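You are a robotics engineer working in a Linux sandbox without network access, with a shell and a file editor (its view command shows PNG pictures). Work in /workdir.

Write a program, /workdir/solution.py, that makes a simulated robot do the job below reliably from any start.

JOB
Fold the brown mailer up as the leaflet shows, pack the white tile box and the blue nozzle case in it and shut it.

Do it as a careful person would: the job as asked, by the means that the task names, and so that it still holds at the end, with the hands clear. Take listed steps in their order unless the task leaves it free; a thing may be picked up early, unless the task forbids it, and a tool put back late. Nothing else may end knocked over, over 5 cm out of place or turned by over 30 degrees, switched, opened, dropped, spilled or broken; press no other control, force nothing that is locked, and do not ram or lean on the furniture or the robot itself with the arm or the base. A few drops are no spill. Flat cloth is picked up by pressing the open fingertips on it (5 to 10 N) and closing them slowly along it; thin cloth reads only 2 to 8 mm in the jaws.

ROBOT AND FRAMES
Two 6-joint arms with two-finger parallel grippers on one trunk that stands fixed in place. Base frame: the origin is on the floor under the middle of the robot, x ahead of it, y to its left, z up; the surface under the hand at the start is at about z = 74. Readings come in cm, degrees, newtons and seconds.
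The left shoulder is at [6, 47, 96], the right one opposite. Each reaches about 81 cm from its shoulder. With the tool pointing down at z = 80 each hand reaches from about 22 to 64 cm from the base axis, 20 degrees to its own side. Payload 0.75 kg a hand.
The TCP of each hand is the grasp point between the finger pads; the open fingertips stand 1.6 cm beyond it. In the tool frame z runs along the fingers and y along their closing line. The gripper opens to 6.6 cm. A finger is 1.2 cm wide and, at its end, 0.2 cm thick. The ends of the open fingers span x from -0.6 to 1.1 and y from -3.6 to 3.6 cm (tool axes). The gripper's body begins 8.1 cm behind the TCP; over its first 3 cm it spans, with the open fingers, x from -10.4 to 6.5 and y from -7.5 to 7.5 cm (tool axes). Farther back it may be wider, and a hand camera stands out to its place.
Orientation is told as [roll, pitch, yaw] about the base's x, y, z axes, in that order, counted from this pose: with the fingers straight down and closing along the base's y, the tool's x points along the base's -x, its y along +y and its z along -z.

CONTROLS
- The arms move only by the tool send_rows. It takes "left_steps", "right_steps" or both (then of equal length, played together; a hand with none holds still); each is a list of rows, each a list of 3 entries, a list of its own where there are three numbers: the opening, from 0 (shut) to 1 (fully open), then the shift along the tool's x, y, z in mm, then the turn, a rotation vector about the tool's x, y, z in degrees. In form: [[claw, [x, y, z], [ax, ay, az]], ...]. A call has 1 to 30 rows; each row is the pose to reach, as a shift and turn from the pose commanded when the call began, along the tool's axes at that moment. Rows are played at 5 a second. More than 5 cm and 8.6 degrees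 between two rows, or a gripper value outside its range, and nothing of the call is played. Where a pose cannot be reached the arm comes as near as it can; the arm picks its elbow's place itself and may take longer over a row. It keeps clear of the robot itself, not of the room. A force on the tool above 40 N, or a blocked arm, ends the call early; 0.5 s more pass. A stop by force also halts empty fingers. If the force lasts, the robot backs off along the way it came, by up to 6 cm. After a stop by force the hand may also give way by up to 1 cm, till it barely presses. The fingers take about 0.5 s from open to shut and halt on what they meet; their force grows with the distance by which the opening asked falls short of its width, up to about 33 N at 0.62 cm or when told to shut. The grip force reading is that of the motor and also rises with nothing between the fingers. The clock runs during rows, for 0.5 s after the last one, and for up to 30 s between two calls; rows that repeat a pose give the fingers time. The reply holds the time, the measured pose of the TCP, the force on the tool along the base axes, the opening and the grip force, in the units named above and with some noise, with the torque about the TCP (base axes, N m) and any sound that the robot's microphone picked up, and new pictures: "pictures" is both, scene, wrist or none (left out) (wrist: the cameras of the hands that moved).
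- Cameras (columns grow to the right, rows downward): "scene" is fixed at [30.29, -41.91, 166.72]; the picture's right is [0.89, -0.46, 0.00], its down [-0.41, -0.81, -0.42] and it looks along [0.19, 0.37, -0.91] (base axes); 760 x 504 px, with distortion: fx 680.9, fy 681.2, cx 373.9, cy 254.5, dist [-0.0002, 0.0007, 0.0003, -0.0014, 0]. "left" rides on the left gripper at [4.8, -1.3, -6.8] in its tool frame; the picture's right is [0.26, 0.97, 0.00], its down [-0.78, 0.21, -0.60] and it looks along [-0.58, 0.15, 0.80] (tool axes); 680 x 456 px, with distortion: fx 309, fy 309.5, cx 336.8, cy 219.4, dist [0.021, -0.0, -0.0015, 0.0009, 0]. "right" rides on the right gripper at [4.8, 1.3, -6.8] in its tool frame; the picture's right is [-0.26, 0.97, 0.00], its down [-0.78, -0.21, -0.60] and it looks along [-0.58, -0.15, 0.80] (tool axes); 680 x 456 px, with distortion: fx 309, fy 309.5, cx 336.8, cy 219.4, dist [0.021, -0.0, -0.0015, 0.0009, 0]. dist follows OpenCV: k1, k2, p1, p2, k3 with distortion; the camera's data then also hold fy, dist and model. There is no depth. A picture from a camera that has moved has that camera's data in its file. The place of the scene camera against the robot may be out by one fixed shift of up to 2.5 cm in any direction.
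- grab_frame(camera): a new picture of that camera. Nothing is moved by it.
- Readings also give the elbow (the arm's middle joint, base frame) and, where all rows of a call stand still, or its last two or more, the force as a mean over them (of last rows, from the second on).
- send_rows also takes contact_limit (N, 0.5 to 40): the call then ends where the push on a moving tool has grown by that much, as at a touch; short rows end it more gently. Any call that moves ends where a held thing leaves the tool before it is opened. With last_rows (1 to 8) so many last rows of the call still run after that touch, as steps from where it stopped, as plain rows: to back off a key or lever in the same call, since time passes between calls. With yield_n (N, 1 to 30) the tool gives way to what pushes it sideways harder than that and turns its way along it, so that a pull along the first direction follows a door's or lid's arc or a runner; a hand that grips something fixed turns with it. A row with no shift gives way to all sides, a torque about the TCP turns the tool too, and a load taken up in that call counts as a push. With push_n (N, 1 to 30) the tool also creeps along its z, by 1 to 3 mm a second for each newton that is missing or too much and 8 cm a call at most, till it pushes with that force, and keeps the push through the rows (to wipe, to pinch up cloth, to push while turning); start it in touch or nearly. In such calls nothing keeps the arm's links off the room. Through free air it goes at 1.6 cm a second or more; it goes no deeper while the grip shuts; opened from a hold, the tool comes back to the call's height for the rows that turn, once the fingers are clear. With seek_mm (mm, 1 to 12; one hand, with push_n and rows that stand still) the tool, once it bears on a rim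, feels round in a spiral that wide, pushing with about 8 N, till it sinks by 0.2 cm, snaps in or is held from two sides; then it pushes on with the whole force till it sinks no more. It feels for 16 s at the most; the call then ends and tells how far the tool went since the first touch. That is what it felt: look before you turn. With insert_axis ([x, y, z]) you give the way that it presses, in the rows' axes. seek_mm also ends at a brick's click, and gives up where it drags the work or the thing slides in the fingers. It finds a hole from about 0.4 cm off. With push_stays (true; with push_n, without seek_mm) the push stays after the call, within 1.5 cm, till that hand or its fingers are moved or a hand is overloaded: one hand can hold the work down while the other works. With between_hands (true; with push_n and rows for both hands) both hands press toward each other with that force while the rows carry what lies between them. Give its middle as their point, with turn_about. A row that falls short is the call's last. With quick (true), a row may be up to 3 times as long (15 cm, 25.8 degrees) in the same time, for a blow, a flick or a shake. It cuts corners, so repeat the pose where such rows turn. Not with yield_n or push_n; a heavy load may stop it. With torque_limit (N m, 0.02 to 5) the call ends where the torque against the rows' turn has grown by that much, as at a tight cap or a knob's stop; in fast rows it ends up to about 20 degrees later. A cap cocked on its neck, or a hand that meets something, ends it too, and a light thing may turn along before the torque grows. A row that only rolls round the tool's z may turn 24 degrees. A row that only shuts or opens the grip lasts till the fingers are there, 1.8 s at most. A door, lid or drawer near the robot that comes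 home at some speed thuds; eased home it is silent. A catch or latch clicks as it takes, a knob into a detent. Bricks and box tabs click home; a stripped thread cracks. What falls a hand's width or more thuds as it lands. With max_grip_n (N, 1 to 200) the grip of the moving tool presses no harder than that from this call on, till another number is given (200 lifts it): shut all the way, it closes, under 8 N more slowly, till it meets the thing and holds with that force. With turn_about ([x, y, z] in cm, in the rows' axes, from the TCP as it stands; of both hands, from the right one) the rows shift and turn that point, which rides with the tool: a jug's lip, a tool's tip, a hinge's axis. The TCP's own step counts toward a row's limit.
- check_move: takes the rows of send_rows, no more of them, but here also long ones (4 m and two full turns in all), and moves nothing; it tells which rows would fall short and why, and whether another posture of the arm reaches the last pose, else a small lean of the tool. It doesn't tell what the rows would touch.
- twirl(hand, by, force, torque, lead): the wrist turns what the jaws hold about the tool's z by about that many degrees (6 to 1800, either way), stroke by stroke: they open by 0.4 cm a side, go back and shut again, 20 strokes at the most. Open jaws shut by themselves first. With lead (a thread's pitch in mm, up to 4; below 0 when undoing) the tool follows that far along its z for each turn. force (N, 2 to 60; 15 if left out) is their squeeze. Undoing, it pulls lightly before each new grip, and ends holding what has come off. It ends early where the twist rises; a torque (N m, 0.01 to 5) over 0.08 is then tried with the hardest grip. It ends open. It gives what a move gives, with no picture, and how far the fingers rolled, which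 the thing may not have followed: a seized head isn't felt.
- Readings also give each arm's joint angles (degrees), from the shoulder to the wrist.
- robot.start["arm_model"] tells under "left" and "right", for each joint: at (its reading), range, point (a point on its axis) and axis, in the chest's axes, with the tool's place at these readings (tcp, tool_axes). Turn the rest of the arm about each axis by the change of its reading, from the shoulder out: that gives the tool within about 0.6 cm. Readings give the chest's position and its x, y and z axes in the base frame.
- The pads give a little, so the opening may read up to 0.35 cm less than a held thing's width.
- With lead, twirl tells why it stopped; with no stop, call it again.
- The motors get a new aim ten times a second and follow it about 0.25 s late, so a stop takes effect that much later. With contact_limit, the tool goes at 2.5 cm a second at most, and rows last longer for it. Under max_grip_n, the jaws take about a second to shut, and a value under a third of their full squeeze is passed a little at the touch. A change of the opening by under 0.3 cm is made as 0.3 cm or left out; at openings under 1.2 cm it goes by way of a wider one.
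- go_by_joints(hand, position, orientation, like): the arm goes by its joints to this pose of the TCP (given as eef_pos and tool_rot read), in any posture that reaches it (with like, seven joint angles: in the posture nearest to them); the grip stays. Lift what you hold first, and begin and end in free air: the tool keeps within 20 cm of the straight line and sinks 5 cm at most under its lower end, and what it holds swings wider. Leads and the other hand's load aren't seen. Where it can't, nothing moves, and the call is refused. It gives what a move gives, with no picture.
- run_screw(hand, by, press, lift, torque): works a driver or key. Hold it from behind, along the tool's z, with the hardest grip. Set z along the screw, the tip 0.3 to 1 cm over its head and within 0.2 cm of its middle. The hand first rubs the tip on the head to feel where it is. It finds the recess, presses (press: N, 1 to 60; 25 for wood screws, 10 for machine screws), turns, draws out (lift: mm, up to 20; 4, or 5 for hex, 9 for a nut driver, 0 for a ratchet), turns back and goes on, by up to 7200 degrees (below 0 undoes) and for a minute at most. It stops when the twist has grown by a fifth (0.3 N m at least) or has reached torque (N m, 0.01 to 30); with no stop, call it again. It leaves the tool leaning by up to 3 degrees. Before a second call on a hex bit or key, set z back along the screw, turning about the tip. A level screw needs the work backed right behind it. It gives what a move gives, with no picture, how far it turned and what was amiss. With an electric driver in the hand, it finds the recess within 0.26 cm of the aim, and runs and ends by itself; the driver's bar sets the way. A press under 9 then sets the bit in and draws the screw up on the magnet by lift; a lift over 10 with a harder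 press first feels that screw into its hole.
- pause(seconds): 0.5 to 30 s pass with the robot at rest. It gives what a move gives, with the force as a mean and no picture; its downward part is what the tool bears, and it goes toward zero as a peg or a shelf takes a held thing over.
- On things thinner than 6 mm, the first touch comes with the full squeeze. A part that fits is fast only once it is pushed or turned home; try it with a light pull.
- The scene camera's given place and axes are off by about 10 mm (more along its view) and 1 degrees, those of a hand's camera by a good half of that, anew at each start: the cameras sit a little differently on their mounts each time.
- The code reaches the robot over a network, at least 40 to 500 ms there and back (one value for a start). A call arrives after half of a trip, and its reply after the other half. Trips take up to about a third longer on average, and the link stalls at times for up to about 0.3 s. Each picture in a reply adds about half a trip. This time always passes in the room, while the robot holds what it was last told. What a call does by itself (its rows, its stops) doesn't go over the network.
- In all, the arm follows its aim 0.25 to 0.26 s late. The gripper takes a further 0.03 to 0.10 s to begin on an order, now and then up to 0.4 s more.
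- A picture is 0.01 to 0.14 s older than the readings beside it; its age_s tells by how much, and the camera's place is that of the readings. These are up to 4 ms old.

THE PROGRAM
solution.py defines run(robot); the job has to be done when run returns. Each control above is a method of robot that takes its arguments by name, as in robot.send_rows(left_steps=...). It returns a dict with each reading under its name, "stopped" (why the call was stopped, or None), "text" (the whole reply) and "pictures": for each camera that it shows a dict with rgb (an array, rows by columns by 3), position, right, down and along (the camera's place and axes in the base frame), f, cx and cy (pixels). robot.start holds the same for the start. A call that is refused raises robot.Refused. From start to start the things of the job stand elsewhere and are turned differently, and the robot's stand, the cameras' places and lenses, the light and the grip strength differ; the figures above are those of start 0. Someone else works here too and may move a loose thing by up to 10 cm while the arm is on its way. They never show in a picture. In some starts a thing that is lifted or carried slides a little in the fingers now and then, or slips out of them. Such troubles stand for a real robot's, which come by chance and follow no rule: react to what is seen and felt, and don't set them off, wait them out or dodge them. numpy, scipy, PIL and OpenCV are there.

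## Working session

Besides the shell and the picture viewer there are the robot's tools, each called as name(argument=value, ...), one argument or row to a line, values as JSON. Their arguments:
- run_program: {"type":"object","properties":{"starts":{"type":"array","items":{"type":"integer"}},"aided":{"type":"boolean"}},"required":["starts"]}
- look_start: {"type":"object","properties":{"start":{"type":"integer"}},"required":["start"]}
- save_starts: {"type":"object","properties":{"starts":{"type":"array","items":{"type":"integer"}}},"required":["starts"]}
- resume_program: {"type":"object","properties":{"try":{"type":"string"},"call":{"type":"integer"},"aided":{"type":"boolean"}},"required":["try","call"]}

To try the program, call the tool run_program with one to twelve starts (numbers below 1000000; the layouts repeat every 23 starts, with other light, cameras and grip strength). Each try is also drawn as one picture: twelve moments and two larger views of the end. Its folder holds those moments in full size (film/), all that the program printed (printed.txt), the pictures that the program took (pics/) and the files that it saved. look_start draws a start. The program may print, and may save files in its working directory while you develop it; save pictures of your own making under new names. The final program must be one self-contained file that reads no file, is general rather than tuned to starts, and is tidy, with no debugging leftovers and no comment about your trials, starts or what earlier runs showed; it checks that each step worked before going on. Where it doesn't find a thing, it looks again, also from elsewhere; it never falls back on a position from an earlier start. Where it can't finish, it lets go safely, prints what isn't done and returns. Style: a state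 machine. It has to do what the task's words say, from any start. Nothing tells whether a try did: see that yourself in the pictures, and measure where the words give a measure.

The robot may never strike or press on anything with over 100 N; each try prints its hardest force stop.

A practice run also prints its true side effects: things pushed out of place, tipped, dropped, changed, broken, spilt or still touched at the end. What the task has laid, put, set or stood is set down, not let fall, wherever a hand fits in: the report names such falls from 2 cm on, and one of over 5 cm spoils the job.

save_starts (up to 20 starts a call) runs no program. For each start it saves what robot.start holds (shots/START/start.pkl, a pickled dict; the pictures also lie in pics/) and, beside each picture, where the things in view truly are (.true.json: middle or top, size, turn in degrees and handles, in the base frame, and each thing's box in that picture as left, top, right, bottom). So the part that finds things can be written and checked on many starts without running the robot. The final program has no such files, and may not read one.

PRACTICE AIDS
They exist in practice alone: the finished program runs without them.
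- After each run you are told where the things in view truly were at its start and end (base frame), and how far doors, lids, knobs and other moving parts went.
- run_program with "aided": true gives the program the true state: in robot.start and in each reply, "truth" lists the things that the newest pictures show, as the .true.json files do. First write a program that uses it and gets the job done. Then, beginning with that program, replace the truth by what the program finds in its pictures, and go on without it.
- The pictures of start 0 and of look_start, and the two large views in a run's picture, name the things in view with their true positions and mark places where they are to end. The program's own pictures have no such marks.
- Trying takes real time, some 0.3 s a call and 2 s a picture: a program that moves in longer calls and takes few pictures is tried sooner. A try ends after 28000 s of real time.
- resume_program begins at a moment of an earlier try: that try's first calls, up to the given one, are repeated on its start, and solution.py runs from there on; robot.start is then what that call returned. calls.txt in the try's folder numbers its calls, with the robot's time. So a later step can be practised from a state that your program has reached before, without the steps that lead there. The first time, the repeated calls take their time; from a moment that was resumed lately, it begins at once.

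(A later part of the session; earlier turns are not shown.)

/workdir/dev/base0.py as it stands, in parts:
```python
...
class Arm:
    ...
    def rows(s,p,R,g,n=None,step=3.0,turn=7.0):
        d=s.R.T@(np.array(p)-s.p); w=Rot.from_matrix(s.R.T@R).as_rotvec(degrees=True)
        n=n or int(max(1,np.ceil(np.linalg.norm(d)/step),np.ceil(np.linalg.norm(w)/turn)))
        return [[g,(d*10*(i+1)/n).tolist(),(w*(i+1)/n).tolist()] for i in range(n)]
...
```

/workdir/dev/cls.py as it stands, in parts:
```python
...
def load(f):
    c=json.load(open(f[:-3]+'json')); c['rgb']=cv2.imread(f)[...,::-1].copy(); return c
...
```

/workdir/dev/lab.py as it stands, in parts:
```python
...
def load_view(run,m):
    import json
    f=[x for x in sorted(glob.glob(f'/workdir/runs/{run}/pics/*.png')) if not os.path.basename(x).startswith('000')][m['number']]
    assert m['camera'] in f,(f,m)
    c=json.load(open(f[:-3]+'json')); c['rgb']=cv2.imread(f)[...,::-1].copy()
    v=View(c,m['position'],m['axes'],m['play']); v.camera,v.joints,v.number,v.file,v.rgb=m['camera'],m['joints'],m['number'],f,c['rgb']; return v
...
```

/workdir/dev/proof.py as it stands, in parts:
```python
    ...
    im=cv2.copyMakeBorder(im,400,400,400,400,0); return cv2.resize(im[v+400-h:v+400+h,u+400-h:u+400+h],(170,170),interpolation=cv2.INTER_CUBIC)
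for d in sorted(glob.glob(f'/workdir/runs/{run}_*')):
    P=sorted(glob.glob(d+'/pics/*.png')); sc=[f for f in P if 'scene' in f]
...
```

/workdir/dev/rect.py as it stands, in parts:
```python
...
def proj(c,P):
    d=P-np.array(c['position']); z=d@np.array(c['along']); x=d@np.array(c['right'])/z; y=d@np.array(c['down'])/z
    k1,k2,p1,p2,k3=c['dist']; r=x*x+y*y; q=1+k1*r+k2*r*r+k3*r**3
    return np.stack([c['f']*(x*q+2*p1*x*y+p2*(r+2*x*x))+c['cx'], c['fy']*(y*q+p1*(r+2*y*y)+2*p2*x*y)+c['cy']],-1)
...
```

View /tmp/a.png

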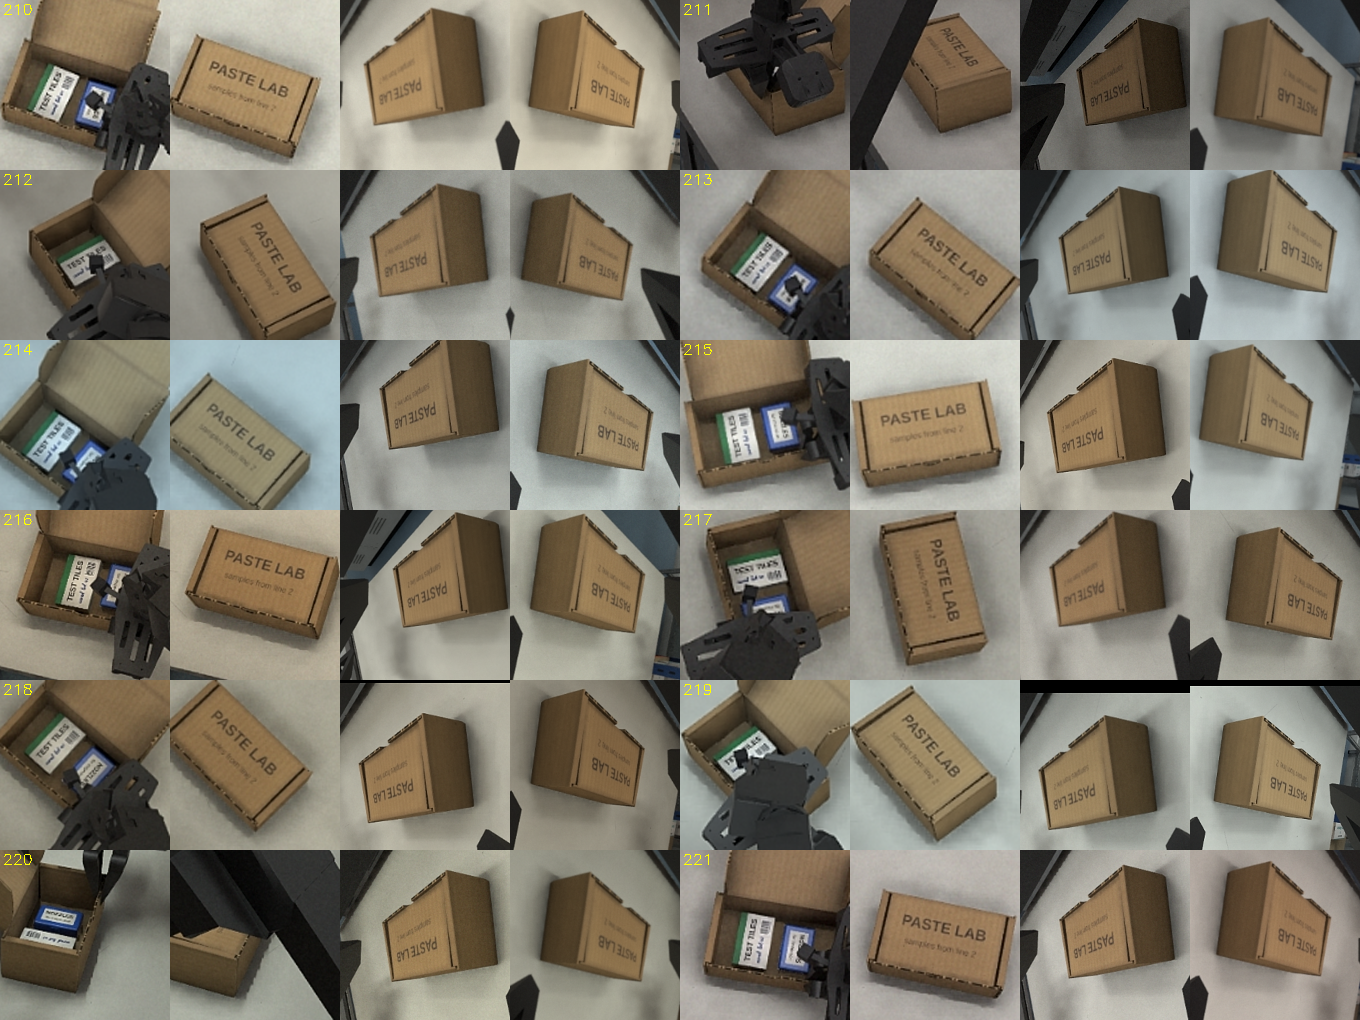

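View /workdir/runs/088_start219/film.png

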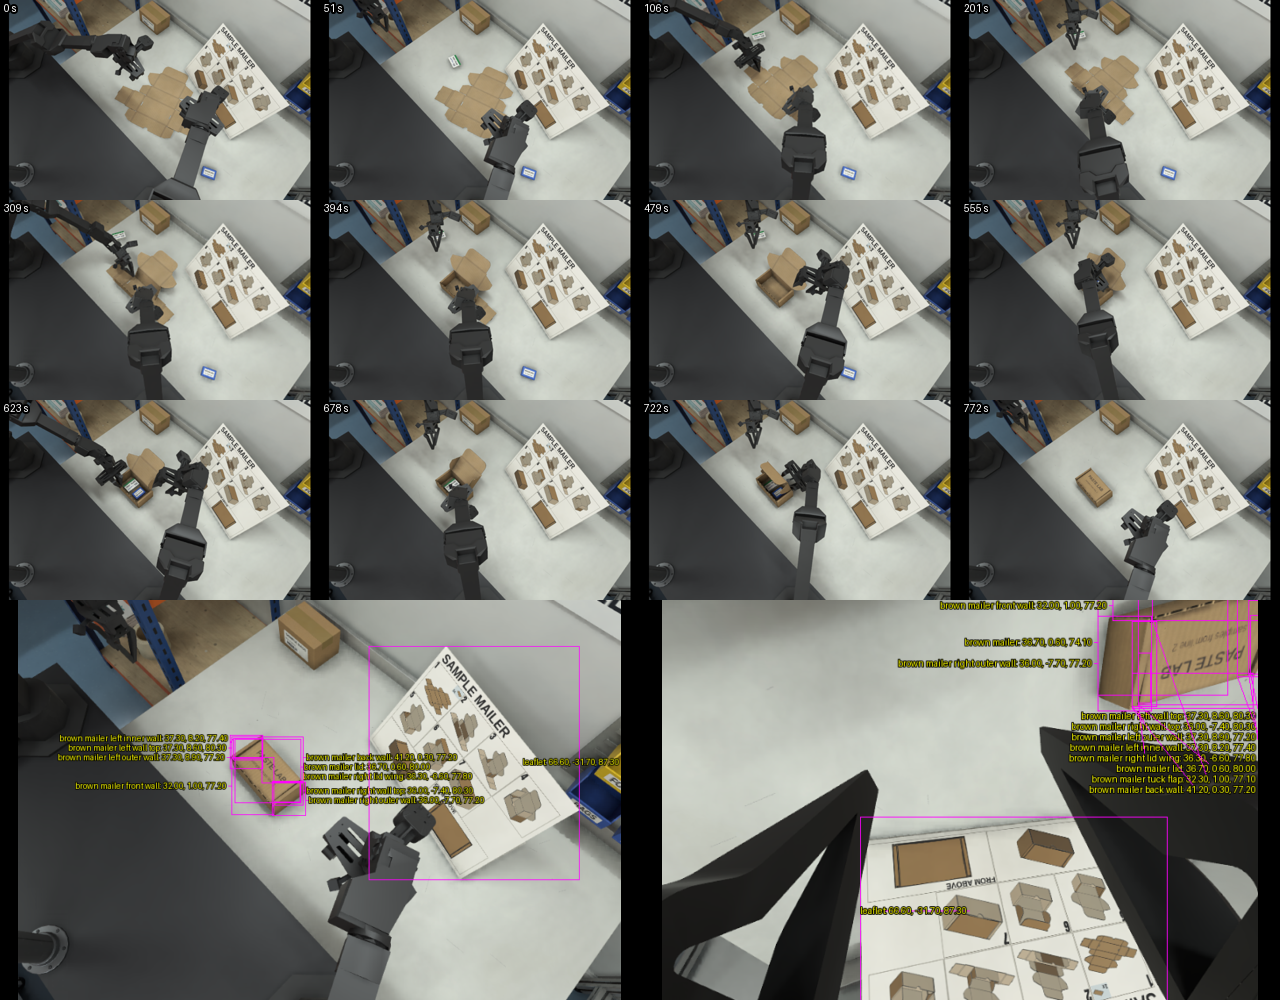

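```bash
cd /workdir; cat > dev/proof2.py <<'EOF'
import sys,glob,cv2,json,os,numpy as np
run=sys.argv[1]; rows=[]
def crop(f,p,r,S=220):
    im=cv2.imread(f); c=json.load(open(f[:-3]+'json')); d=np.array(p)-c['position']
    z=d@c['along']
    if z<8: return None
    u=int(c['cx']+c['f']*(d@c['right'])/z); v=int(c['cy']+c['f']*(d@c['down'])/z); h=int(c['f']*r/z)
    if not(0<u<im.shape[1] and 0<v<im.shape[0] and h<390): return None
    im=cv2.copyMakeBorder(im,400,400,400,400,0); return cv2.resize(im[v+400-h:v+400+h,u+400-h:u+400+h],(S,S),interpolation=cv2.INTER_CUBIC)
def score(im):
    b,g,r=cv2.split(im.astype(float)); t=b+g+r+20
    return min(((2*g-r-b)/t>.16).sum()*2,((b-r)/t>.2).sum())
for d in sorted(glob.glob(f'/workdir/runs/{run}_*')):
    P=sorted(glob.glob(d+'/pics/*.png')); m=[36.5,0,77]
    C=[c for c in(crop(f,m,11) for f in P[-26:-3]) if c is not None]
    row=np.hstack([max(C,key=score),crop([f for f in P if 'right' in f][-1],m,12)])
    cv2.putText(row,d.split('start')[1],(2,14),0,.5,(0,255,255),1); rows.append(row)
while len(rows)%3: rows.append(0*rows[0])
cv2.imwrite('/tmp/a.png',np.vstack([np.hstack(rows[i:i+3]) for i in range(0,len(rows),3)]))
EOF
python3 dev/proof2.py 088
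```

```text
(no output)
```

View /tmp/a.png

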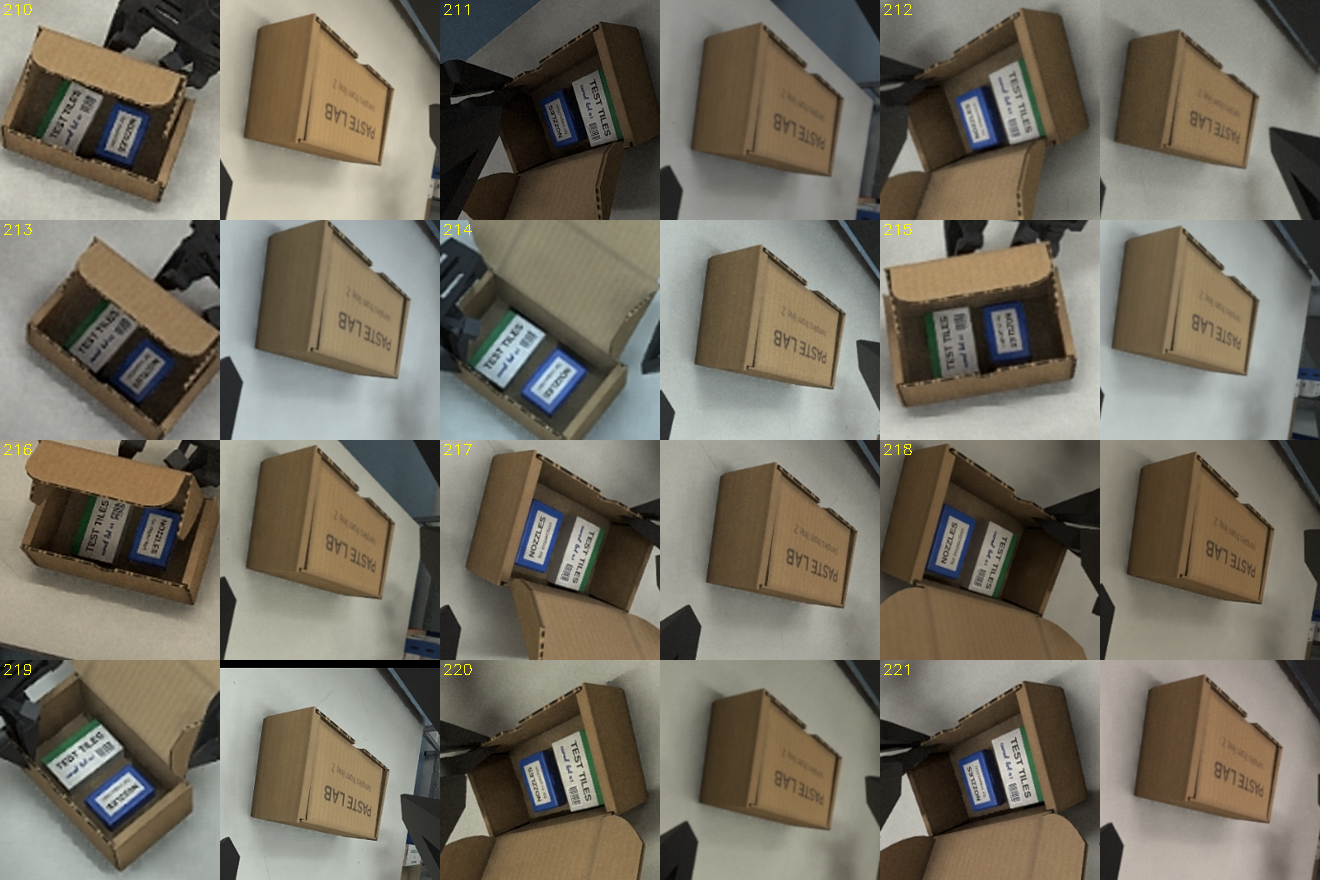

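run_program(
  starts=[222,223,224,225,226,227,228,229,230,231,232],
)

```text
start 222: the program ran to its end; ended at 822 s after 541 calls; force stops 1, the hardest at 41 N; side effects: none; picture: runs/089_start222/film.png
truly, at the start (base frame, cm): brown mailer middle [30.4, -5.7, 74.1], turned -150.0 degrees; white tile box middle [59.2, 9.2, 74.8], turned -109.0 degrees; brown mailer inside top [30.6, -6.0, 74.3], turned -150.0 degrees; blue nozzle case middle [31.2, -30.0, 74.9], turned -109.0 degrees; leaflet middle [66.5, -33.0, 87.3], turned -129.0 degrees; brown mailer tuck flap middle [41.6, -25.1, 74.1], turned to -0.0 degrees (shut 90.0, open 0.0); brown mailer lid middle [38.0, -18.9, 74.1], turned to -0.0 degrees (shut 90.0, open 0.0); brown mailer left lid wing middle [46.1, -14.2, 74.1], turned to 0.0 degrees (shut 90.0, open 0.0); brown mailer right lid wing middle [29.8, -23.6, 74.1], turned to 0.0 degrees (shut 90.0, open 0.0); brown mailer back wall middle [34.3, -12.4, 74.1], turned to -0.0 degrees (shut 90.0, open 0.0); brown mailer left back ear middle [42.8, -7.3, 74.1], turned to 0.0 degrees (shut 90.0, open 0.0); brown mailer front wall middle [26.6, 0.9, 74.1], turned to 0.0 degrees (shut 90.0, open 0.0); brown mailer left front ear middle [35.3, 5.8, 74.1], turned to -0.0 degrees (shut 90.0, open 0.0); brown mailer right back ear middle [25.5, -17.2, 74.1], turned to 0.0 degrees (shut 90.0, open 0.0); brown mailer left outer wall middle [40.3, 0.0, 74.1], turned to -0.0 degrees (shut 90.0, open 0.0); brown mailer right front ear middle [18.0, -4.1, 74.1], turned to -0.0 degrees (shut 90.0, open 0.0)
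truly, at the end (base frame, cm): brown mailer middle [36.3, -1.5, 74.1], turned -90.0 degrees; brown mailer right wall top middle [36.4, -9.5, 80.3], turned to 84.0 degrees (shut 90.0, open 0.0); brown mailer right outer wall middle [36.4, -9.8, 77.2], turned to 89.6 degrees (shut 90.0, open 0.0); brown mailer left wall top middle [36.3, 6.5, 80.2], turned to 94.0 degrees (shut 90.0, open 0.0); brown mailer right lid wing middle [36.6, -8.7, 77.8], turned to 89.3 degrees (shut 90.0, open 0.0); brown mailer right inner wall middle [36.4, -9.1, 77.4], turned to 95.3 degrees (shut 90.0, open 0.0); brown mailer left outer wall middle [36.3, 6.9, 77.2], turned to 89.6 degrees (shut 90.0, open 0.0); brown mailer left inner wall middle [36.3, 6.2, 77.2], turned to 85.3 degrees (shut 90.0, open 0.0); brown mailer left lid wing middle [36.5, 5.6, 77.8], turned to 92.4 degrees (shut 90.0, open 0.0); brown mailer lid middle [36.4, -1.5, 80.0], turned to 91.5 degrees (shut 90.0, open 0.0); brown mailer front wall middle [31.7, -1.5, 77.2], turned to 89.2 degrees (shut 90.0, open 0.0); brown mailer tuck flap middle [32.0, -1.5, 77.1], turned to 88.1 degrees (shut 90.0, open 0.0); brown mailer back wall middle [40.9, -1.5, 77.2], turned to 91.3 degrees (shut 90.0, open 0.0); leaflet middle [66.5, -33.0, 87.3], turned -129.0 degrees
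truly, parts that move: brown mailer tuck flap turns from 90 (shut) to 0 (open) degrees: -0 at the start, -0 to 113.4 on the way, 88.1 at the end; brown mailer lid turns from 90 (shut) to 0 (open) degrees: -0 at the start, -94.7 to 91.5 on the way, 91.5 at the end; brown mailer left lid wing turns from 90 (shut) to 0 (open) degrees: 0 at the start, 0 to 172 on the way, 92.4 at the end; brown mailer right lid wing turns from 90 (shut) to 0 (open) degrees: 0 at the start, -0.9 to 172 on the way, 89.3 at the end; brown mailer back wall turns from 90 (shut) to 0 (open) degrees: -0 at the start, -0.7 to 147 on the way, 91.3 at the end; brown mailer left back ear turns from 90 (shut) to 0 (open) degrees: 0 at the start, -27.5 to 126.5 on the way, 89.4 at the end; brown mailer front wall turns from 90 (shut) to 0 (open) degrees: 0 at the start, 0 to 128.3 on the way, 89.2 at the end; brown mailer left front ear turns from 90 (shut) to 0 (open) degrees: -0 at the start, -0 to 172 on the way, 89.4 at the end
Could not fold the front wall up: a move was cut short (stopped in row 6 (right hand): the force on the tool passed its limit at 41 N (the readings are from after the stop); the commanded pose is now the measured one).
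The mailer is folded, packed and shut.

start 223: the program ran to its end; ended at 730 s after 469 calls; force stops 0; side effects: none; picture: runs/089_start223/film.png
truly, at the start (base frame, cm): brown mailer middle [38.3, -14.0, 74.1], turned -58.0 degrees; white tile box middle [42.7, 9.1, 74.8], turned -92.0 degrees; brown mailer inside top [38.6, -13.7, 74.3], turned -58.0 degrees; blue nozzle case middle [57.6, -40.7, 74.9], turned -106.0 degrees; brown mailer left back ear middle [39.4, -1.5, 74.1], turned to 0.0 degrees (shut 90.0, open 0.0); brown mailer left wall top middle [30.5, -1.4, 74.1], turned to -0.0 degrees (shut 90.0, open 0.0); brown mailer left inner wall middle [28.7, 1.4, 74.1], turned to -0.0 degrees (shut 90.0, open 0.0); brown mailer left outer wall middle [32.3, -4.3, 74.1], turned to -0.0 degrees (shut 90.0, open 0.0); brown mailer left lid wing middle [46.2, 2.0, 74.1], turned to 0.0 degrees (shut 90.0, open 0.0); brown mailer left front ear middle [26.6, -9.4, 74.1], turned to -0.0 degrees (shut 90.0, open 0.0); brown mailer back wall middle [44.8, -9.9, 74.1], turned to -0.0 degrees (shut 90.0, open 0.0); brown mailer lid middle [51.2, -5.9, 74.1], turned to -0.0 degrees (shut 90.0, open 0.0); brown mailer right front ear middle [37.2, -26.4, 74.1], turned to -0.0 degrees (shut 90.0, open 0.0); brown mailer right inner wall middle [47.8, -29.3, 74.1], turned to -0.0 degrees (shut 90.0, open 0.0); brown mailer right wall top middle [46.1, -26.5, 74.1], turned to -0.0 degrees (shut 90.0, open 0.0); brown mailer front wall middle [31.8, -18.0, 74.1], turned to 0.0 degrees (shut 90.0, open 0.0)
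truly, at the end (base frame, cm): brown mailer middle [36.8, 0.1, 74.1], turned -91.0 degrees; brown mailer left wall top middle [37.0, 8.1, 80.2], turned to 93.3 degrees (shut 90.0, open 0.0); brown mailer right wall top middle [36.7, -7.9, 80.3], turned to 87.9 degrees (shut 90.0, open 0.0); brown mailer left outer wall middle [37.0, 8.5, 77.2], turned to 89.6 degrees (shut 90.0, open 0.0); brown mailer right outer wall middle [36.7, -8.2, 77.2], turned to 89.5 degrees (shut 90.0, open 0.0); brown mailer left lid wing middle [37.2, 7.3, 77.8], turned to 90.5 degrees (shut 90.0, open 0.0); brown mailer left inner wall middle [37.0, 7.8, 77.2], turned to 86.0 degrees (shut 90.0, open 0.0); brown mailer right lid wing middle [36.9, -7.1, 77.8], turned to 89.0 degrees (shut 90.0, open 0.0); brown mailer right inner wall middle [36.7, -7.5, 77.3], turned to 91.4 degrees (shut 90.0, open 0.0); brown mailer lid middle [36.9, 0.1, 80.0], turned to 91.5 degrees (shut 90.0, open 0.0); brown mailer front wall middle [32.1, 0.2, 77.2], turned to 89.2 degrees (shut 90.0, open 0.0); brown mailer tuck flap middle [32.4, 0.2, 77.1], turned to 88.1 degrees (shut 90.0, open 0.0); brown mailer back wall middle [41.4, 0.0, 77.2], turned to 91.3 degrees (shut 90.0, open 0.0)
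truly, parts that move: brown mailer left back ear turns from 90 (shut) to 0 (open) degrees: 0 at the start, -21.1 to 128.5 on the way, 89.4 at the end; brown mailer left wall top turns from 90 (shut) to 0 (open) degrees: -0 at the start, -0 to 97.5 on the way, 93.3 at the end; brown mailer left inner wall turns from 90 (shut) to 0 (open) degrees: -0 at the start, -0 to 118.2 on the way, 86 at the end; brown mailer left outer wall turns from 90 (shut) to 0 (open) degrees: -0 at the start, -0 to 90.5 on the way, 89.6 at the end; brown mailer left lid wing turns from 90 (shut) to 0 (open) degrees: 0 at the start, -2.7 to 172 on the way, 90.5 at the end; brown mailer left front ear turns from 90 (shut) to 0 (open) degrees: -0 at the start, -0 to 172 on the way, 89.4 at the end; brown mailer back wall turns from 90 (shut) to 0 (open) degrees: -0 at the start, -0.5 to 144.9 on the way, 91.3 at the end; brown mailer lid turns from 90 (shut) to 0 (open) degrees: -0 at the start, -93.3 to 91.5 on the way, 91.5 at the end
The mailer is folded, packed and shut.

start 224: the program ran to its end; ended at 874 s after 484 calls; force stops 0; side effects: none; picture: runs/089_start224/film.png
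truly, at the start (base frame, cm): brown mailer middle [35.8, 5.3, 74.1], turned -79.0 degrees; white tile box middle [29.4, 34.4, 74.8], turned -48.0 degrees; brown mailer inside top [36.2, 5.4, 74.3], turned -79.0 degrees; blue nozzle case middle [42.4, -28.5, 74.9], turned -122.0 degrees; brown mailer right wall top middle [38.5, -9.2, 74.1], turned to -0.0 degrees (shut 90.0, open 0.0); brown mailer right inner wall middle [39.1, -12.4, 74.1], turned to -0.0 degrees (shut 90.0, open 0.0); brown mailer right front ear middle [30.2, -5.9, 74.1], turned to -0.0 degrees (shut 90.0, open 0.0); brown mailer right outer wall middle [37.9, -5.9, 74.1], turned to -0.0 degrees (shut 90.0, open 0.0); brown mailer right back ear middle [45.1, -3.1, 74.1], turned to 0.0 degrees (shut 90.0, open 0.0); brown mailer front wall middle [28.3, 3.9, 74.1], turned to 0.0 degrees (shut 90.0, open 0.0); brown mailer left outer wall middle [33.7, 16.5, 74.1], turned to -0.0 degrees (shut 90.0, open 0.0); brown mailer left wall top middle [33.1, 19.9, 74.1], turned to -0.0 degrees (shut 90.0, open 0.0); brown mailer left front ear middle [26.5, 13.8, 74.1], turned to -0.0 degrees (shut 90.0, open 0.0); brown mailer left inner wall middle [32.4, 23.1, 74.1], turned to -0.0 degrees (shut 90.0, open 0.0); brown mailer left back ear middle [41.4, 16.6, 74.1], turned to 0.0 degrees (shut 90.0, open 0.0); brown mailer back wall middle [43.4, 6.8, 74.1], turned to -0.0 degrees (shut 90.0, open 0.0)
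truly, at the end (base frame, cm): brown mailer middle [36.2, 0.9, 74.1], turned -95.0 degrees; brown mailer left wall top middle [36.9, 8.9, 80.3], turned to 84.2 degrees (shut 90.0, open 0.0); brown mailer right wall top middle [35.5, -7.1, 80.3], turned to 86.8 degrees (shut 90.0, open 0.0); brown mailer left outer wall middle [37.0, 9.3, 77.2], turned to 89.6 degrees (shut 90.0, open 0.0); brown mailer left inner wall middle [36.9, 8.5, 77.4], turned to 95.1 degrees (shut 90.0, open 0.0); brown mailer left lid wing middle [37.0, 8.0, 77.8], turned to 91.8 degrees (shut 90.0, open 0.0); brown mailer right outer wall middle [35.5, -7.4, 77.2], turned to 89.5 degrees (shut 90.0, open 0.0); brown mailer right inner wall middle [35.5, -6.7, 77.3], turned to 92.6 degrees (shut 90.0, open 0.0); brown mailer right lid wing middle [35.8, -6.2, 77.8], turned to 92.3 degrees (shut 90.0, open 0.0); brown mailer lid middle [36.2, 0.9, 80.0], turned to 91.5 degrees (shut 90.0, open 0.0); brown mailer front wall middle [31.5, 1.4, 77.2], turned to 89.2 degrees (shut 90.0, open 0.0); brown mailer tuck flap middle [31.8, 1.3, 77.1], turned to 88.1 degrees (shut 90.0, open 0.0); brown mailer back wall middle [40.8, 0.5, 77.2], turned to 91.2 degrees (shut 90.0, open 0.0)
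truly, parts that move: brown mailer right wall top turns from 90 (shut) to 0 (open) degrees: -0 at the start, -0 to 99.4 on the way, 86.8 at the end; brown mailer right inner wall turns from 90 (shut) to 0 (open) degrees: -0 at the start, -0 to 113.9 on the way, 92.6 at the end; brown mailer right front ear turns from 90 (shut) to 0 (open) degrees: -0 at the start, -0 to 172 on the way, 89.4 at the end; brown mailer right outer wall turns from 90 (shut) to 0 (open) degrees: -0 at the start, -0 to 90.5 on the way, 89.5 at the end; brown mailer right back ear turns from 90 (shut) to 0 (open) degrees: 0 at the start, -24.6 to 172 on the way, 89.4 at the end; brown mailer front wall turns from 90 (shut) to 0 (open) degrees: 0 at the start, 0 to 129.6 on the way, 89.2 at the end; brown mailer left outer wall turns from 90 (shut) to 0 (open) degrees: -0 at the start, -0 to 90.5 on the way, 89.6 at the end; brown mailer left wall top turns from 90 (shut) to 0 (open) degrees: -0 at the start, -0 to 99.2 on the way, 84.2 at the end
The mailer is folded, packed and shut.

start 225: the program ran to its end; ended at 794 s after 473 calls; force stops 0; side effects: none; picture: runs/089_start225/film.png
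truly, at the start (base frame, cm): brown mailer middle [36.2, -18.1, 74.1], turned -59.0 degrees; white tile box middle [44.5, 7.9, 74.8], turned -55.0 degrees; brown mailer inside top [36.5, -17.9, 74.3], turned -59.0 degrees; blue nozzle case middle [50.0, -40.6, 74.9], turned -64.0 degrees; brown mailer left inner wall middle [27.0, -2.5, 74.1], turned to -0.0 degrees (shut 90.0, open 0.0); brown mailer left wall top middle [28.7, -5.4, 74.1], turned to -0.0 degrees (shut 90.0, open 0.0); brown mailer left outer wall middle [30.4, -8.3, 74.1], turned to -0.0 degrees (shut 90.0, open 0.0); brown mailer left back ear middle [37.6, -5.6, 74.1], turned to 0.0 degrees (shut 90.0, open 0.0); brown mailer right inner wall middle [45.4, -33.7, 74.1], turned to -0.0 degrees (shut 90.0, open 0.0); brown mailer left front ear middle [24.6, -13.3, 74.1], turned to -0.0 degrees (shut 90.0, open 0.0); brown mailer right wall top middle [43.7, -30.8, 74.1], turned to -0.0 degrees (shut 90.0, open 0.0); brown mailer right front ear middle [34.8, -30.5, 74.1], turned to -0.0 degrees (shut 90.0, open 0.0); brown mailer left lid wing middle [44.5, -2.3, 74.1], turned to 0.0 degrees (shut 90.0, open 0.0); brown mailer right outer wall middle [42.0, -27.9, 74.1], turned to -0.0 degrees (shut 90.0, open 0.0); brown mailer back wall middle [42.9, -14.2, 74.1], turned to -0.0 degrees (shut 90.0, open 0.0); brown mailer front wall middle [29.6, -22.0, 74.1], turned to 0.0 degrees (shut 90.0, open 0.0)
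truly, at the end (base frame, cm): brown mailer middle [36.0, 0.7, 74.1], turned -94.0 degrees; brown mailer left wall top middle [36.5, 8.7, 80.2], turned to 94.6 degrees (shut 90.0, open 0.0); brown mailer right wall top middle [35.5, -7.3, 80.3], turned to 85.3 degrees (shut 90.0, open 0.0); brown mailer left outer wall middle [36.6, 9.1, 77.2], turned to 89.6 degrees (shut 90.0, open 0.0); brown mailer left lid wing middle [36.7, 7.9, 77.8], turned to 90.5 degrees (shut 90.0, open 0.0); brown mailer left inner wall middle [36.5, 8.3, 77.2], turned to 84.7 degrees (shut 90.0, open 0.0); brown mailer right outer wall middle [35.5, -7.6, 77.2], turned to 89.6 degrees (shut 90.0, open 0.0); brown mailer right inner wall middle [35.6, -6.9, 77.3], turned to 94.0 degrees (shut 90.0, open 0.0); brown mailer right lid wing middle [35.8, -6.5, 77.8], turned to 89.9 degrees (shut 90.0, open 0.0); brown mailer lid middle [36.1, 0.7, 80.0], turned to 91.5 degrees (shut 90.0, open 0.0); brown mailer front wall middle [31.4, 1.0, 77.2], turned to 89.2 degrees (shut 90.0, open 0.0); brown mailer tuck flap middle [31.6, 1.0, 77.1], turned to 88.1 degrees (shut 90.0, open 0.0); brown mailer back wall middle [40.6, 0.4, 77.2], turned to 91.3 degrees (shut 90.0, open 0.0)
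truly, parts that move: brown mailer left inner wall turns from 90 (shut) to 0 (open) degrees: -0 at the start, -0 to 111.3 on the way, 84.7 at the end; brown mailer left wall top turns from 90 (shut) to 0 (open) degrees: -0 at the start, -0 to 99 on the way, 94.6 at the end; brown mailer left outer wall turns from 90 (shut) to 0 (open) degrees: -0 at the start, -0 to 90.5 on the way, 89.6 at the end; brown mailer left back ear turns from 90 (shut) to 0 (open) degrees: 0 at the start, -19.5 to 126.9 on the way, 89.4 at the end; brown mailer right inner wall turns from 90 (shut) to 0 (open) degrees: -0 at the start, -0 to 119.1 on the way, 94 at the end; brown mailer left front ear turns from 90 (shut) to 0 (open) degrees: -0 at the start, -0 to 172 on the way, 89.4 at the end; brown mailer right wall top turns from 90 (shut) to 0 (open) degrees: -0 at the start, -0 to 98.9 on the way, 85.3 at the end; brown mailer right front ear turns from 90 (shut) to 0 (open) degrees: -0 at the start, -0 to 172 on the way, 89.4 at the end
The mailer is folded, packed and shut.

start 226: the program ran to its end; ended at 716 s after 472 calls; force stops 0; side effects: none; picture: runs/089_start226/film.png
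truly, at the start (base frame, cm): brown mailer middle [32.6, -13.8, 74.1], turned -79.0 degrees; white tile box middle [37.3, 13.6, 74.8], turned -71.0 degrees; brown mailer inside top [33.0, -13.7, 74.3], turned -79.0 degrees; blue nozzle case middle [41.7, -43.9, 74.9], turned -69.0 degrees; brown mailer left inner wall middle [29.0, 3.9, 74.1], turned to -0.0 degrees (shut 90.0, open 0.0); brown mailer left wall top middle [29.7, 0.7, 74.1], turned to -0.0 degrees (shut 90.0, open 0.0); brown mailer left outer wall middle [30.3, -2.6, 74.1], turned to -0.0 degrees (shut 90.0, open 0.0); brown mailer left front ear middle [23.2, -5.5, 74.1], turned to -0.0 degrees (shut 90.0, open 0.0); brown mailer left back ear middle [38.0, -2.5, 74.1], turned to 0.0 degrees (shut 90.0, open 0.0); brown mailer right inner wall middle [36.2, -31.5, 74.1], turned to -0.0 degrees (shut 90.0, open 0.0); brown mailer left lid wing middle [45.6, -1.5, 74.1], turned to 0.0 degrees (shut 90.0, open 0.0); brown mailer right wall top middle [35.6, -28.3, 74.1], turned to -0.0 degrees (shut 90.0, open 0.0); brown mailer front wall middle [25.1, -15.3, 74.1], turned to 0.0 degrees (shut 90.0, open 0.0); brown mailer back wall middle [40.2, -12.2, 74.1], turned to -0.0 degrees (shut 90.0, open 0.0); brown mailer right outer wall middle [34.9, -25.0, 74.1], turned to -0.0 degrees (shut 90.0, open 0.0); brown mailer right back ear middle [42.0, -22.1, 74.1], turned to 0.0 degrees (shut 90.0, open 0.0)
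truly, at the end (base frame, cm): brown mailer middle [36.4, -0.8, 74.1], turned -93.0 degrees; brown mailer right wall top middle [36.0, -8.8, 80.2], turned to 94.6 degrees (shut 90.0, open 0.0); brown mailer left wall top middle [36.8, 7.2, 80.3], turned to 85.4 degrees (shut 90.0, open 0.0); brown mailer right outer wall middle [36.0, -9.1, 77.2], turned to 89.6 degrees (shut 90.0, open 0.0); brown mailer right lid wing middle [36.2, -8.0, 77.8], turned to 89.4 degrees (shut 90.0, open 0.0); brown mailer right inner wall middle [36.0, -8.4, 77.2], turned to 84.7 degrees (shut 90.0, open 0.0); brown mailer left outer wall middle [36.8, 7.6, 77.2], turned to 89.6 degrees (shut 90.0, open 0.0); brown mailer left inner wall middle [36.8, 6.9, 77.3], turned to 93.9 degrees (shut 90.0, open 0.0); brown mailer left lid wing middle [36.9, 6.3, 77.8], turned to 92.6 degrees (shut 90.0, open 0.0); brown mailer lid middle [36.4, -0.8, 80.0], turned to 91.5 degrees (shut 90.0, open 0.0); brown mailer front wall middle [31.7, -0.5, 77.2], turned to 89.2 degrees (shut 90.0, open 0.0); brown mailer tuck flap middle [32.0, -0.6, 77.1], turned to 88.1 degrees (shut 90.0, open 0.0); brown mailer back wall middle [41.0, -1.0, 77.2], turned to 91.3 degrees (shut 90.0, open 0.0)
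truly, parts that move: brown mailer left inner wall turns from 90 (shut) to 0 (open) degrees: -0 at the start, -0 to 111.6 on the way, 93.9 at the end; brown mailer left wall top turns from 90 (shut) to 0 (open) degrees: -0 at the start, -0 to 99.2 on the way, 85.4 at the end; brown mailer left outer wall turns from 90 (shut) to 0 (open) degrees: -0 at the start, -0 to 90.5 on the way, 89.6 at the end; brown mailer left front ear turns from 90 (shut) to 0 (open) degrees: -0 at the start, -0 to 172 on the way, 89.4 at the end; brown mailer left back ear turns from 90 (shut) to 0 (open) degrees: 0 at the start, -22.1 to 125.2 on the way, 89.4 at the end; brown mailer right inner wall turns from 90 (shut) to 0 (open) degrees: -0 at the start, -0 to 112.8 on the way, 84.7 at the end; brown mailer left lid wing turns from 90 (shut) to 0 (open) degrees: 0 at the start, -1.4 to 172 on the way, 92.6 at the end; brown mailer right wall top turns from 90 (shut) to 0 (open) degrees: -0 at the start, -0 to 99.4 on the way, 94.6 at the end
The mailer is folded, packed and shut.

start 227: the program ran to its end; ended at 844 s after 538 calls; force stops 0; side effects: none; picture: runs/089_start227/film.png
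truly, at the start (base frame, cm): brown mailer middle [25.0, -0.1, 74.1], turned -59.0 degrees; white tile box middle [46.0, 22.1, 74.8], turned -73.0 degrees; brown mailer inside top [25.4, 0.1, 74.3], turned -59.0 degrees; blue nozzle case middle [36.6, -27.8, 74.9], turned -100.0 degrees; brown mailer left lid wing middle [33.1, 15.8, 74.1], turned to 0.0 degrees (shut 90.0, open 0.0); brown mailer lid middle [38.1, 7.7, 74.1], turned to -0.0 degrees (shut 90.0, open 0.0); brown mailer back wall middle [31.6, 3.8, 74.1], turned to -0.0 degrees (shut 90.0, open 0.0); brown mailer left back ear middle [26.3, 12.3, 74.1], turned to 0.0 degrees (shut 90.0, open 0.0); brown mailer right inner wall middle [34.4, -15.6, 74.1], turned to -0.0 degrees (shut 90.0, open 0.0); brown mailer right wall top middle [32.7, -12.8, 74.1], turned to -0.0 degrees (shut 90.0, open 0.0); brown mailer right outer wall middle [30.9, -9.9, 74.1], turned to -0.0 degrees (shut 90.0, open 0.0); brown mailer tuck flap middle [44.2, 11.5, 74.1], turned to -0.0 degrees (shut 90.0, open 0.0); brown mailer right front ear middle [23.7, -12.6, 74.1], turned to -0.0 degrees (shut 90.0, open 0.0); brown mailer left outer wall middle [19.1, 9.6, 74.1], turned to -0.0 degrees (shut 90.0, open 0.0); brown mailer right back ear middle [36.7, -4.8, 74.1], turned to 0.0 degrees (shut 90.0, open 0.0); brown mailer right lid wing middle [42.9, -0.3, 74.1], turned to 0.0 degrees (shut 90.0, open 0.0)
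truly, at the end (base frame, cm): brown mailer middle [36.9, 0.9, 74.1], turned -94.0 degrees; brown mailer left wall top middle [37.4, 8.9, 80.2], turned to 92.1 degrees (shut 90.0, open 0.0); brown mailer right wall top middle [36.3, -7.1, 80.2], turned to 91.0 degrees (shut 90.0, open 0.0); brown mailer left outer wall middle [37.4, 9.2, 77.2], turned to 89.6 degrees (shut 90.0, open 0.0); brown mailer left lid wing middle [37.5, 8.1, 77.8], turned to 89.3 degrees (shut 90.0, open 0.0); brown mailer left inner wall middle [37.4, 8.5, 77.3], turned to 87.2 degrees (shut 90.0, open 0.0); brown mailer right outer wall middle [36.3, -7.5, 77.2], turned to 89.5 degrees (shut 90.0, open 0.0); brown mailer right lid wing middle [36.6, -6.3, 77.8], turned to 90.6 degrees (shut 90.0, open 0.0); brown mailer right inner wall middle [36.3, -6.8, 77.3], turned to 88.3 degrees (shut 90.0, open 0.0); brown mailer lid middle [36.9, 0.9, 80.0], turned to 91.5 degrees (shut 90.0, open 0.0); brown mailer front wall middle [32.2, 1.2, 77.2], turned to 89.2 degrees (shut 90.0, open 0.0); brown mailer tuck flap middle [32.5, 1.2, 77.1], turned to 88.1 degrees (shut 90.0, open 0.0); brown mailer back wall middle [41.4, 0.6, 77.2], turned to 91.3 degrees (shut 90.0, open 0.0)
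truly, parts that move: brown mailer left lid wing turns from 90 (shut) to 0 (open) degrees: 0 at the start, 0 to 172 on the way, 89.3 at the end; brown mailer lid turns from 90 (shut) to 0 (open) degrees: -0 at the start, -93.8 to 91.5 on the way, 91.5 at the end; brown mailer back wall turns from 90 (shut) to 0 (open) degrees: -0 at the start, -0 to 146.4 on the way, 91.3 at the end; brown mailer left back ear turns from 90 (shut) to 0 (open) degrees: 0 at the start, -25.6 to 128.3 on the way, 89.4 at the end; brown mailer right inner wall turns from 90 (shut) to 0 (open) degrees: -0 at the start, -0 to 115.4 on the way, 88.3 at the end; brown mailer right wall top turns from 90 (shut) to 0 (open) degrees: -0 at the start, -0.1 to 99.7 on the way, 91 at the end; brown mailer right outer wall turns from 90 (shut) to 0 (open) degrees: -0 at the start, -0 to 90.4 on the way, 89.5 at the end; brown mailer tuck flap turns from 90 (shut) to 0 (open) degrees: -0 at the start, -0 to 117.9 on the way, 88.1 at the end
The mailer is folded, packed and shut.

start 228: the program ran to its end; ended at 945 s after 498 calls; force stops 0; side effects: none; picture: runs/089_start228/film.png
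truly, at the start (base frame, cm): brown mailer middle [38.8, -25.5, 74.1], turned -75.0 degrees; white tile box middle [54.4, 12.9, 74.8], turned -83.0 degrees; brown mailer inside top [39.2, -25.4, 74.3], turned -75.0 degrees; blue nozzle case middle [50.3, -38.6, 74.9], turned -85.0 degrees; brown mailer right front ear middle [34.1, -37.1, 74.1], turned to -0.0 degrees (shut 90.0, open 0.0); brown mailer front wall middle [31.4, -27.5, 74.1], turned to 0.0 degrees (shut 90.0, open 0.0); brown mailer right outer wall middle [41.7, -36.6, 74.1], turned to -0.0 degrees (shut 90.0, open 0.0); brown mailer right wall top middle [42.6, -39.8, 74.1], turned to -0.0 degrees (shut 90.0, open 0.0); brown mailer right inner wall middle [43.4, -43.0, 74.1], turned to -0.0 degrees (shut 90.0, open 0.0); brown mailer left front ear middle [29.0, -17.8, 74.1], turned to -0.0 degrees (shut 90.0, open 0.0); brown mailer right back ear middle [48.7, -33.3, 74.1], turned to 0.0 degrees (shut 90.0, open 0.0); brown mailer back wall middle [46.3, -23.6, 74.1], turned to -0.0 degrees (shut 90.0, open 0.0); brown mailer left outer wall middle [35.9, -14.5, 74.1], turned to -0.0 degrees (shut 90.0, open 0.0); brown mailer left wall top middle [35.1, -11.2, 74.1], turned to -0.0 degrees (shut 90.0, open 0.0); brown mailer left back ear middle [43.6, -13.9, 74.1], turned to 0.0 degrees (shut 90.0, open 0.0); parts bin middle [72.3, 68.0, 101.0], turned -90.0 degrees
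truly, at the end (base frame, cm): brown mailer middle [36.6, -0.7, 74.1], turned -93.0 degrees; brown mailer right wall top middle [36.2, -8.7, 80.2], turned to 91.2 degrees (shut 90.0, open 0.0); brown mailer left wall top middle [37.0, 7.3, 80.2], turned to 93.6 degrees (shut 90.0, open 0.0); brown mailer right outer wall middle [36.2, -9.1, 77.2], turned to 89.5 degrees (shut 90.0, open 0.0); brown mailer right lid wing middle [36.5, -7.9, 77.8], turned to 90.6 degrees (shut 90.0, open 0.0); brown mailer right inner wall middle [36.3, -8.3, 77.3], turned to 88.1 degrees (shut 90.0, open 0.0); brown mailer left outer wall middle [37.1, 7.6, 77.2], turned to 89.6 degrees (shut 90.0, open 0.0); brown mailer left inner wall middle [37.0, 6.9, 77.2], turned to 85.8 degrees (shut 90.0, open 0.0); brown mailer left lid wing middle [37.2, 6.4, 77.8], turned to 91.6 degrees (shut 90.0, open 0.0); brown mailer lid middle [36.7, -0.7, 80.0], turned to 91.5 degrees (shut 90.0, open 0.0); brown mailer front wall middle [32.0, -0.5, 77.2], turned to 89.2 degrees (shut 90.0, open 0.0); brown mailer tuck flap middle [32.3, -0.5, 77.1], turned to 88.1 degrees (shut 90.0, open 0.0); brown mailer back wall middle [41.2, -0.9, 77.2], turned to 91.3 degrees (shut 90.0, open 0.0)
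truly, parts that move: brown mailer right front ear turns from 90 (shut) to 0 (open) degrees: -0 at the start, -0 to 172 on the way, 89.4 at the end; brown mailer front wall turns from 90 (shut) to 0 (open) degrees: 0 at the start, 0 to 129.8 on the way, 89.2 at the end; brown mailer right outer wall turns from 90 (shut) to 0 (open) degrees: -0 at the start, -0 to 90.5 on the way, 89.5 at the end; brown mailer right wall top turns from 90 (shut) to 0 (open) degrees: -0 at the start, -0.1 to 99.5 on the way, 91.2 at the end; brown mailer right inner wall turns from 90 (shut) to 0 (open) degrees: -0 at the start, -0 to 118 on the way, 88.1 at the end; brown mailer left front ear turns from 90 (shut) to 0 (open) degrees: -0 at the start, -0 to 172 on the way, 89.4 at the end; brown mailer right back ear turns from 90 (shut) to 0 (open) degrees: 0 at the start, -20.3 to 172 on the way, 89.4 at the end; brown mailer back wall turns from 90 (shut) to 0 (open) degrees: -0 at the start, -0.5 to 144.6 on the way, 91.3 at the end
The mailer is folded, packed and shut.

start 229: the program ran to its end; ended at 798 s after 473 calls; force stops 0; side effects: none; picture: runs/089_start229/film.png
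truly, at the start (base frame, cm): brown mailer middle [39.5, -22.4, 74.1], turned -90.0 degrees; white tile box middle [45.7, 8.4, 74.8], turned -95.0 degrees; brown mailer inside top [39.9, -22.3, 74.3], turned -90.0 degrees; blue nozzle case middle [51.8, -39.1, 74.9], turned -89.0 degrees; brown mailer left inner wall middle [39.3, -4.3, 74.1], turned to -0.0 degrees (shut 90.0, open 0.0); brown mailer left wall top middle [39.3, -7.6, 74.1], turned to -0.0 degrees (shut 90.0, open 0.0); brown mailer left outer wall middle [39.4, -11.0, 74.1], turned to -0.0 degrees (shut 90.0, open 0.0); brown mailer left front ear middle [31.8, -12.4, 74.1], turned to -0.0 degrees (shut 90.0, open 0.0); brown mailer right wall top middle [39.6, -37.1, 74.1], turned to -0.0 degrees (shut 90.0, open 0.0); brown mailer right inner wall middle [39.6, -40.4, 74.1], turned to -0.0 degrees (shut 90.0, open 0.0); brown mailer right outer wall middle [39.5, -33.8, 74.1], turned to -0.0 degrees (shut 90.0, open 0.0); brown mailer left back ear middle [46.9, -12.3, 74.1], turned to 0.0 degrees (shut 90.0, open 0.0); brown mailer right front ear middle [32.0, -32.4, 74.1], turned to -0.0 degrees (shut 90.0, open 0.0); brown mailer right back ear middle [47.1, -32.3, 74.1], turned to 0.0 degrees (shut 90.0, open 0.0); brown mailer front wall middle [31.8, -22.4, 74.1], turned to 0.0 degrees (shut 90.0, open 0.0); brown mailer right lid wing middle [54.7, -31.6, 74.1], turned to 0.0 degrees (shut 90.0, open 0.0)
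truly, at the end (base frame, cm): brown mailer middle [36.7, -0.5, 74.1], turned -93.0 degrees; brown mailer right wall top middle [36.2, -8.5, 80.2], turned to 93.9 degrees (shut 90.0, open 0.0); brown mailer left wall top middle [37.2, 7.5, 80.3], turned to 88.9 degrees (shut 90.0, open 0.0); brown mailer right outer wall middle [36.2, -8.8, 77.2], turned to 89.6 degrees (shut 90.0, open 0.0); brown mailer right lid wing middle [36.5, -7.7, 77.8], turned to 89.0 degrees (shut 90.0, open 0.0); brown mailer right inner wall middle [36.3, -8.1, 77.2], turned to 85.4 degrees (shut 90.0, open 0.0); brown mailer left outer wall middle [37.2, 7.9, 77.2], turned to 89.5 degrees (shut 90.0, open 0.0); brown mailer left inner wall middle [37.2, 7.2, 77.3], turned to 90.5 degrees (shut 90.0, open 0.0); brown mailer left lid wing middle [37.3, 6.7, 77.8], turned to 90.6 degrees (shut 90.0, open 0.0); brown mailer lid middle [36.7, -0.5, 80.0], turned to 91.5 degrees (shut 90.0, open 0.0); brown mailer front wall middle [32.0, -0.2, 77.2], turned to 89.2 degrees (shut 90.0, open 0.0); brown mailer tuck flap middle [32.3, -0.2, 77.1], turned to 88.1 degrees (shut 90.0, open 0.0); brown mailer back wall middle [41.3, -0.7, 77.2], turned to 91.3 degrees (shut 90.0, open 0.0)
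truly, parts that move: brown mailer left inner wall turns from 90 (shut) to 0 (open) degrees: -0 at the start, -0 to 114.8 on the way, 90.5 at the end; brown mailer left wall top turns from 90 (shut) to 0 (open) degrees: -0 at the start, -0 to 99.4 on the way, 88.9 at the end; brown mailer left outer wall turns from 90 (shut) to 0 (open) degrees: -0 at the start, -0 to 90.5 on the way, 89.5 at the end; brown mailer left front ear turns from 90 (shut) to 0 (open) degrees: -0 at the start, -0 to 172 on the way, 89.4 at the end; brown mailer right wall top turns from 90 (shut) to 0 (open) degrees: -0 at the start, -0.2 to 98.9 on the way, 93.9 at the end; brown mailer right inner wall turns from 90 (shut) to 0 (open) degrees: -0 at the start, -0 to 115.2 on the way, 85.4 at the end; brown mailer right outer wall turns from 90 (shut) to 0 (open) degrees: -0 at the start, -0 to 90.4 on the way, 89.6 at the end; brown mailer left back ear turns from 90 (shut) to 0 (open) degrees: 0 at the start, -24.5 to 125.1 on the way, 89.4 at the end
The mailer is folded, packed and shut.

start 230: the program ran to its end; ended at 805 s after 461 calls; force stops 0; side effects: none; picture: runs/089_start230/film.png
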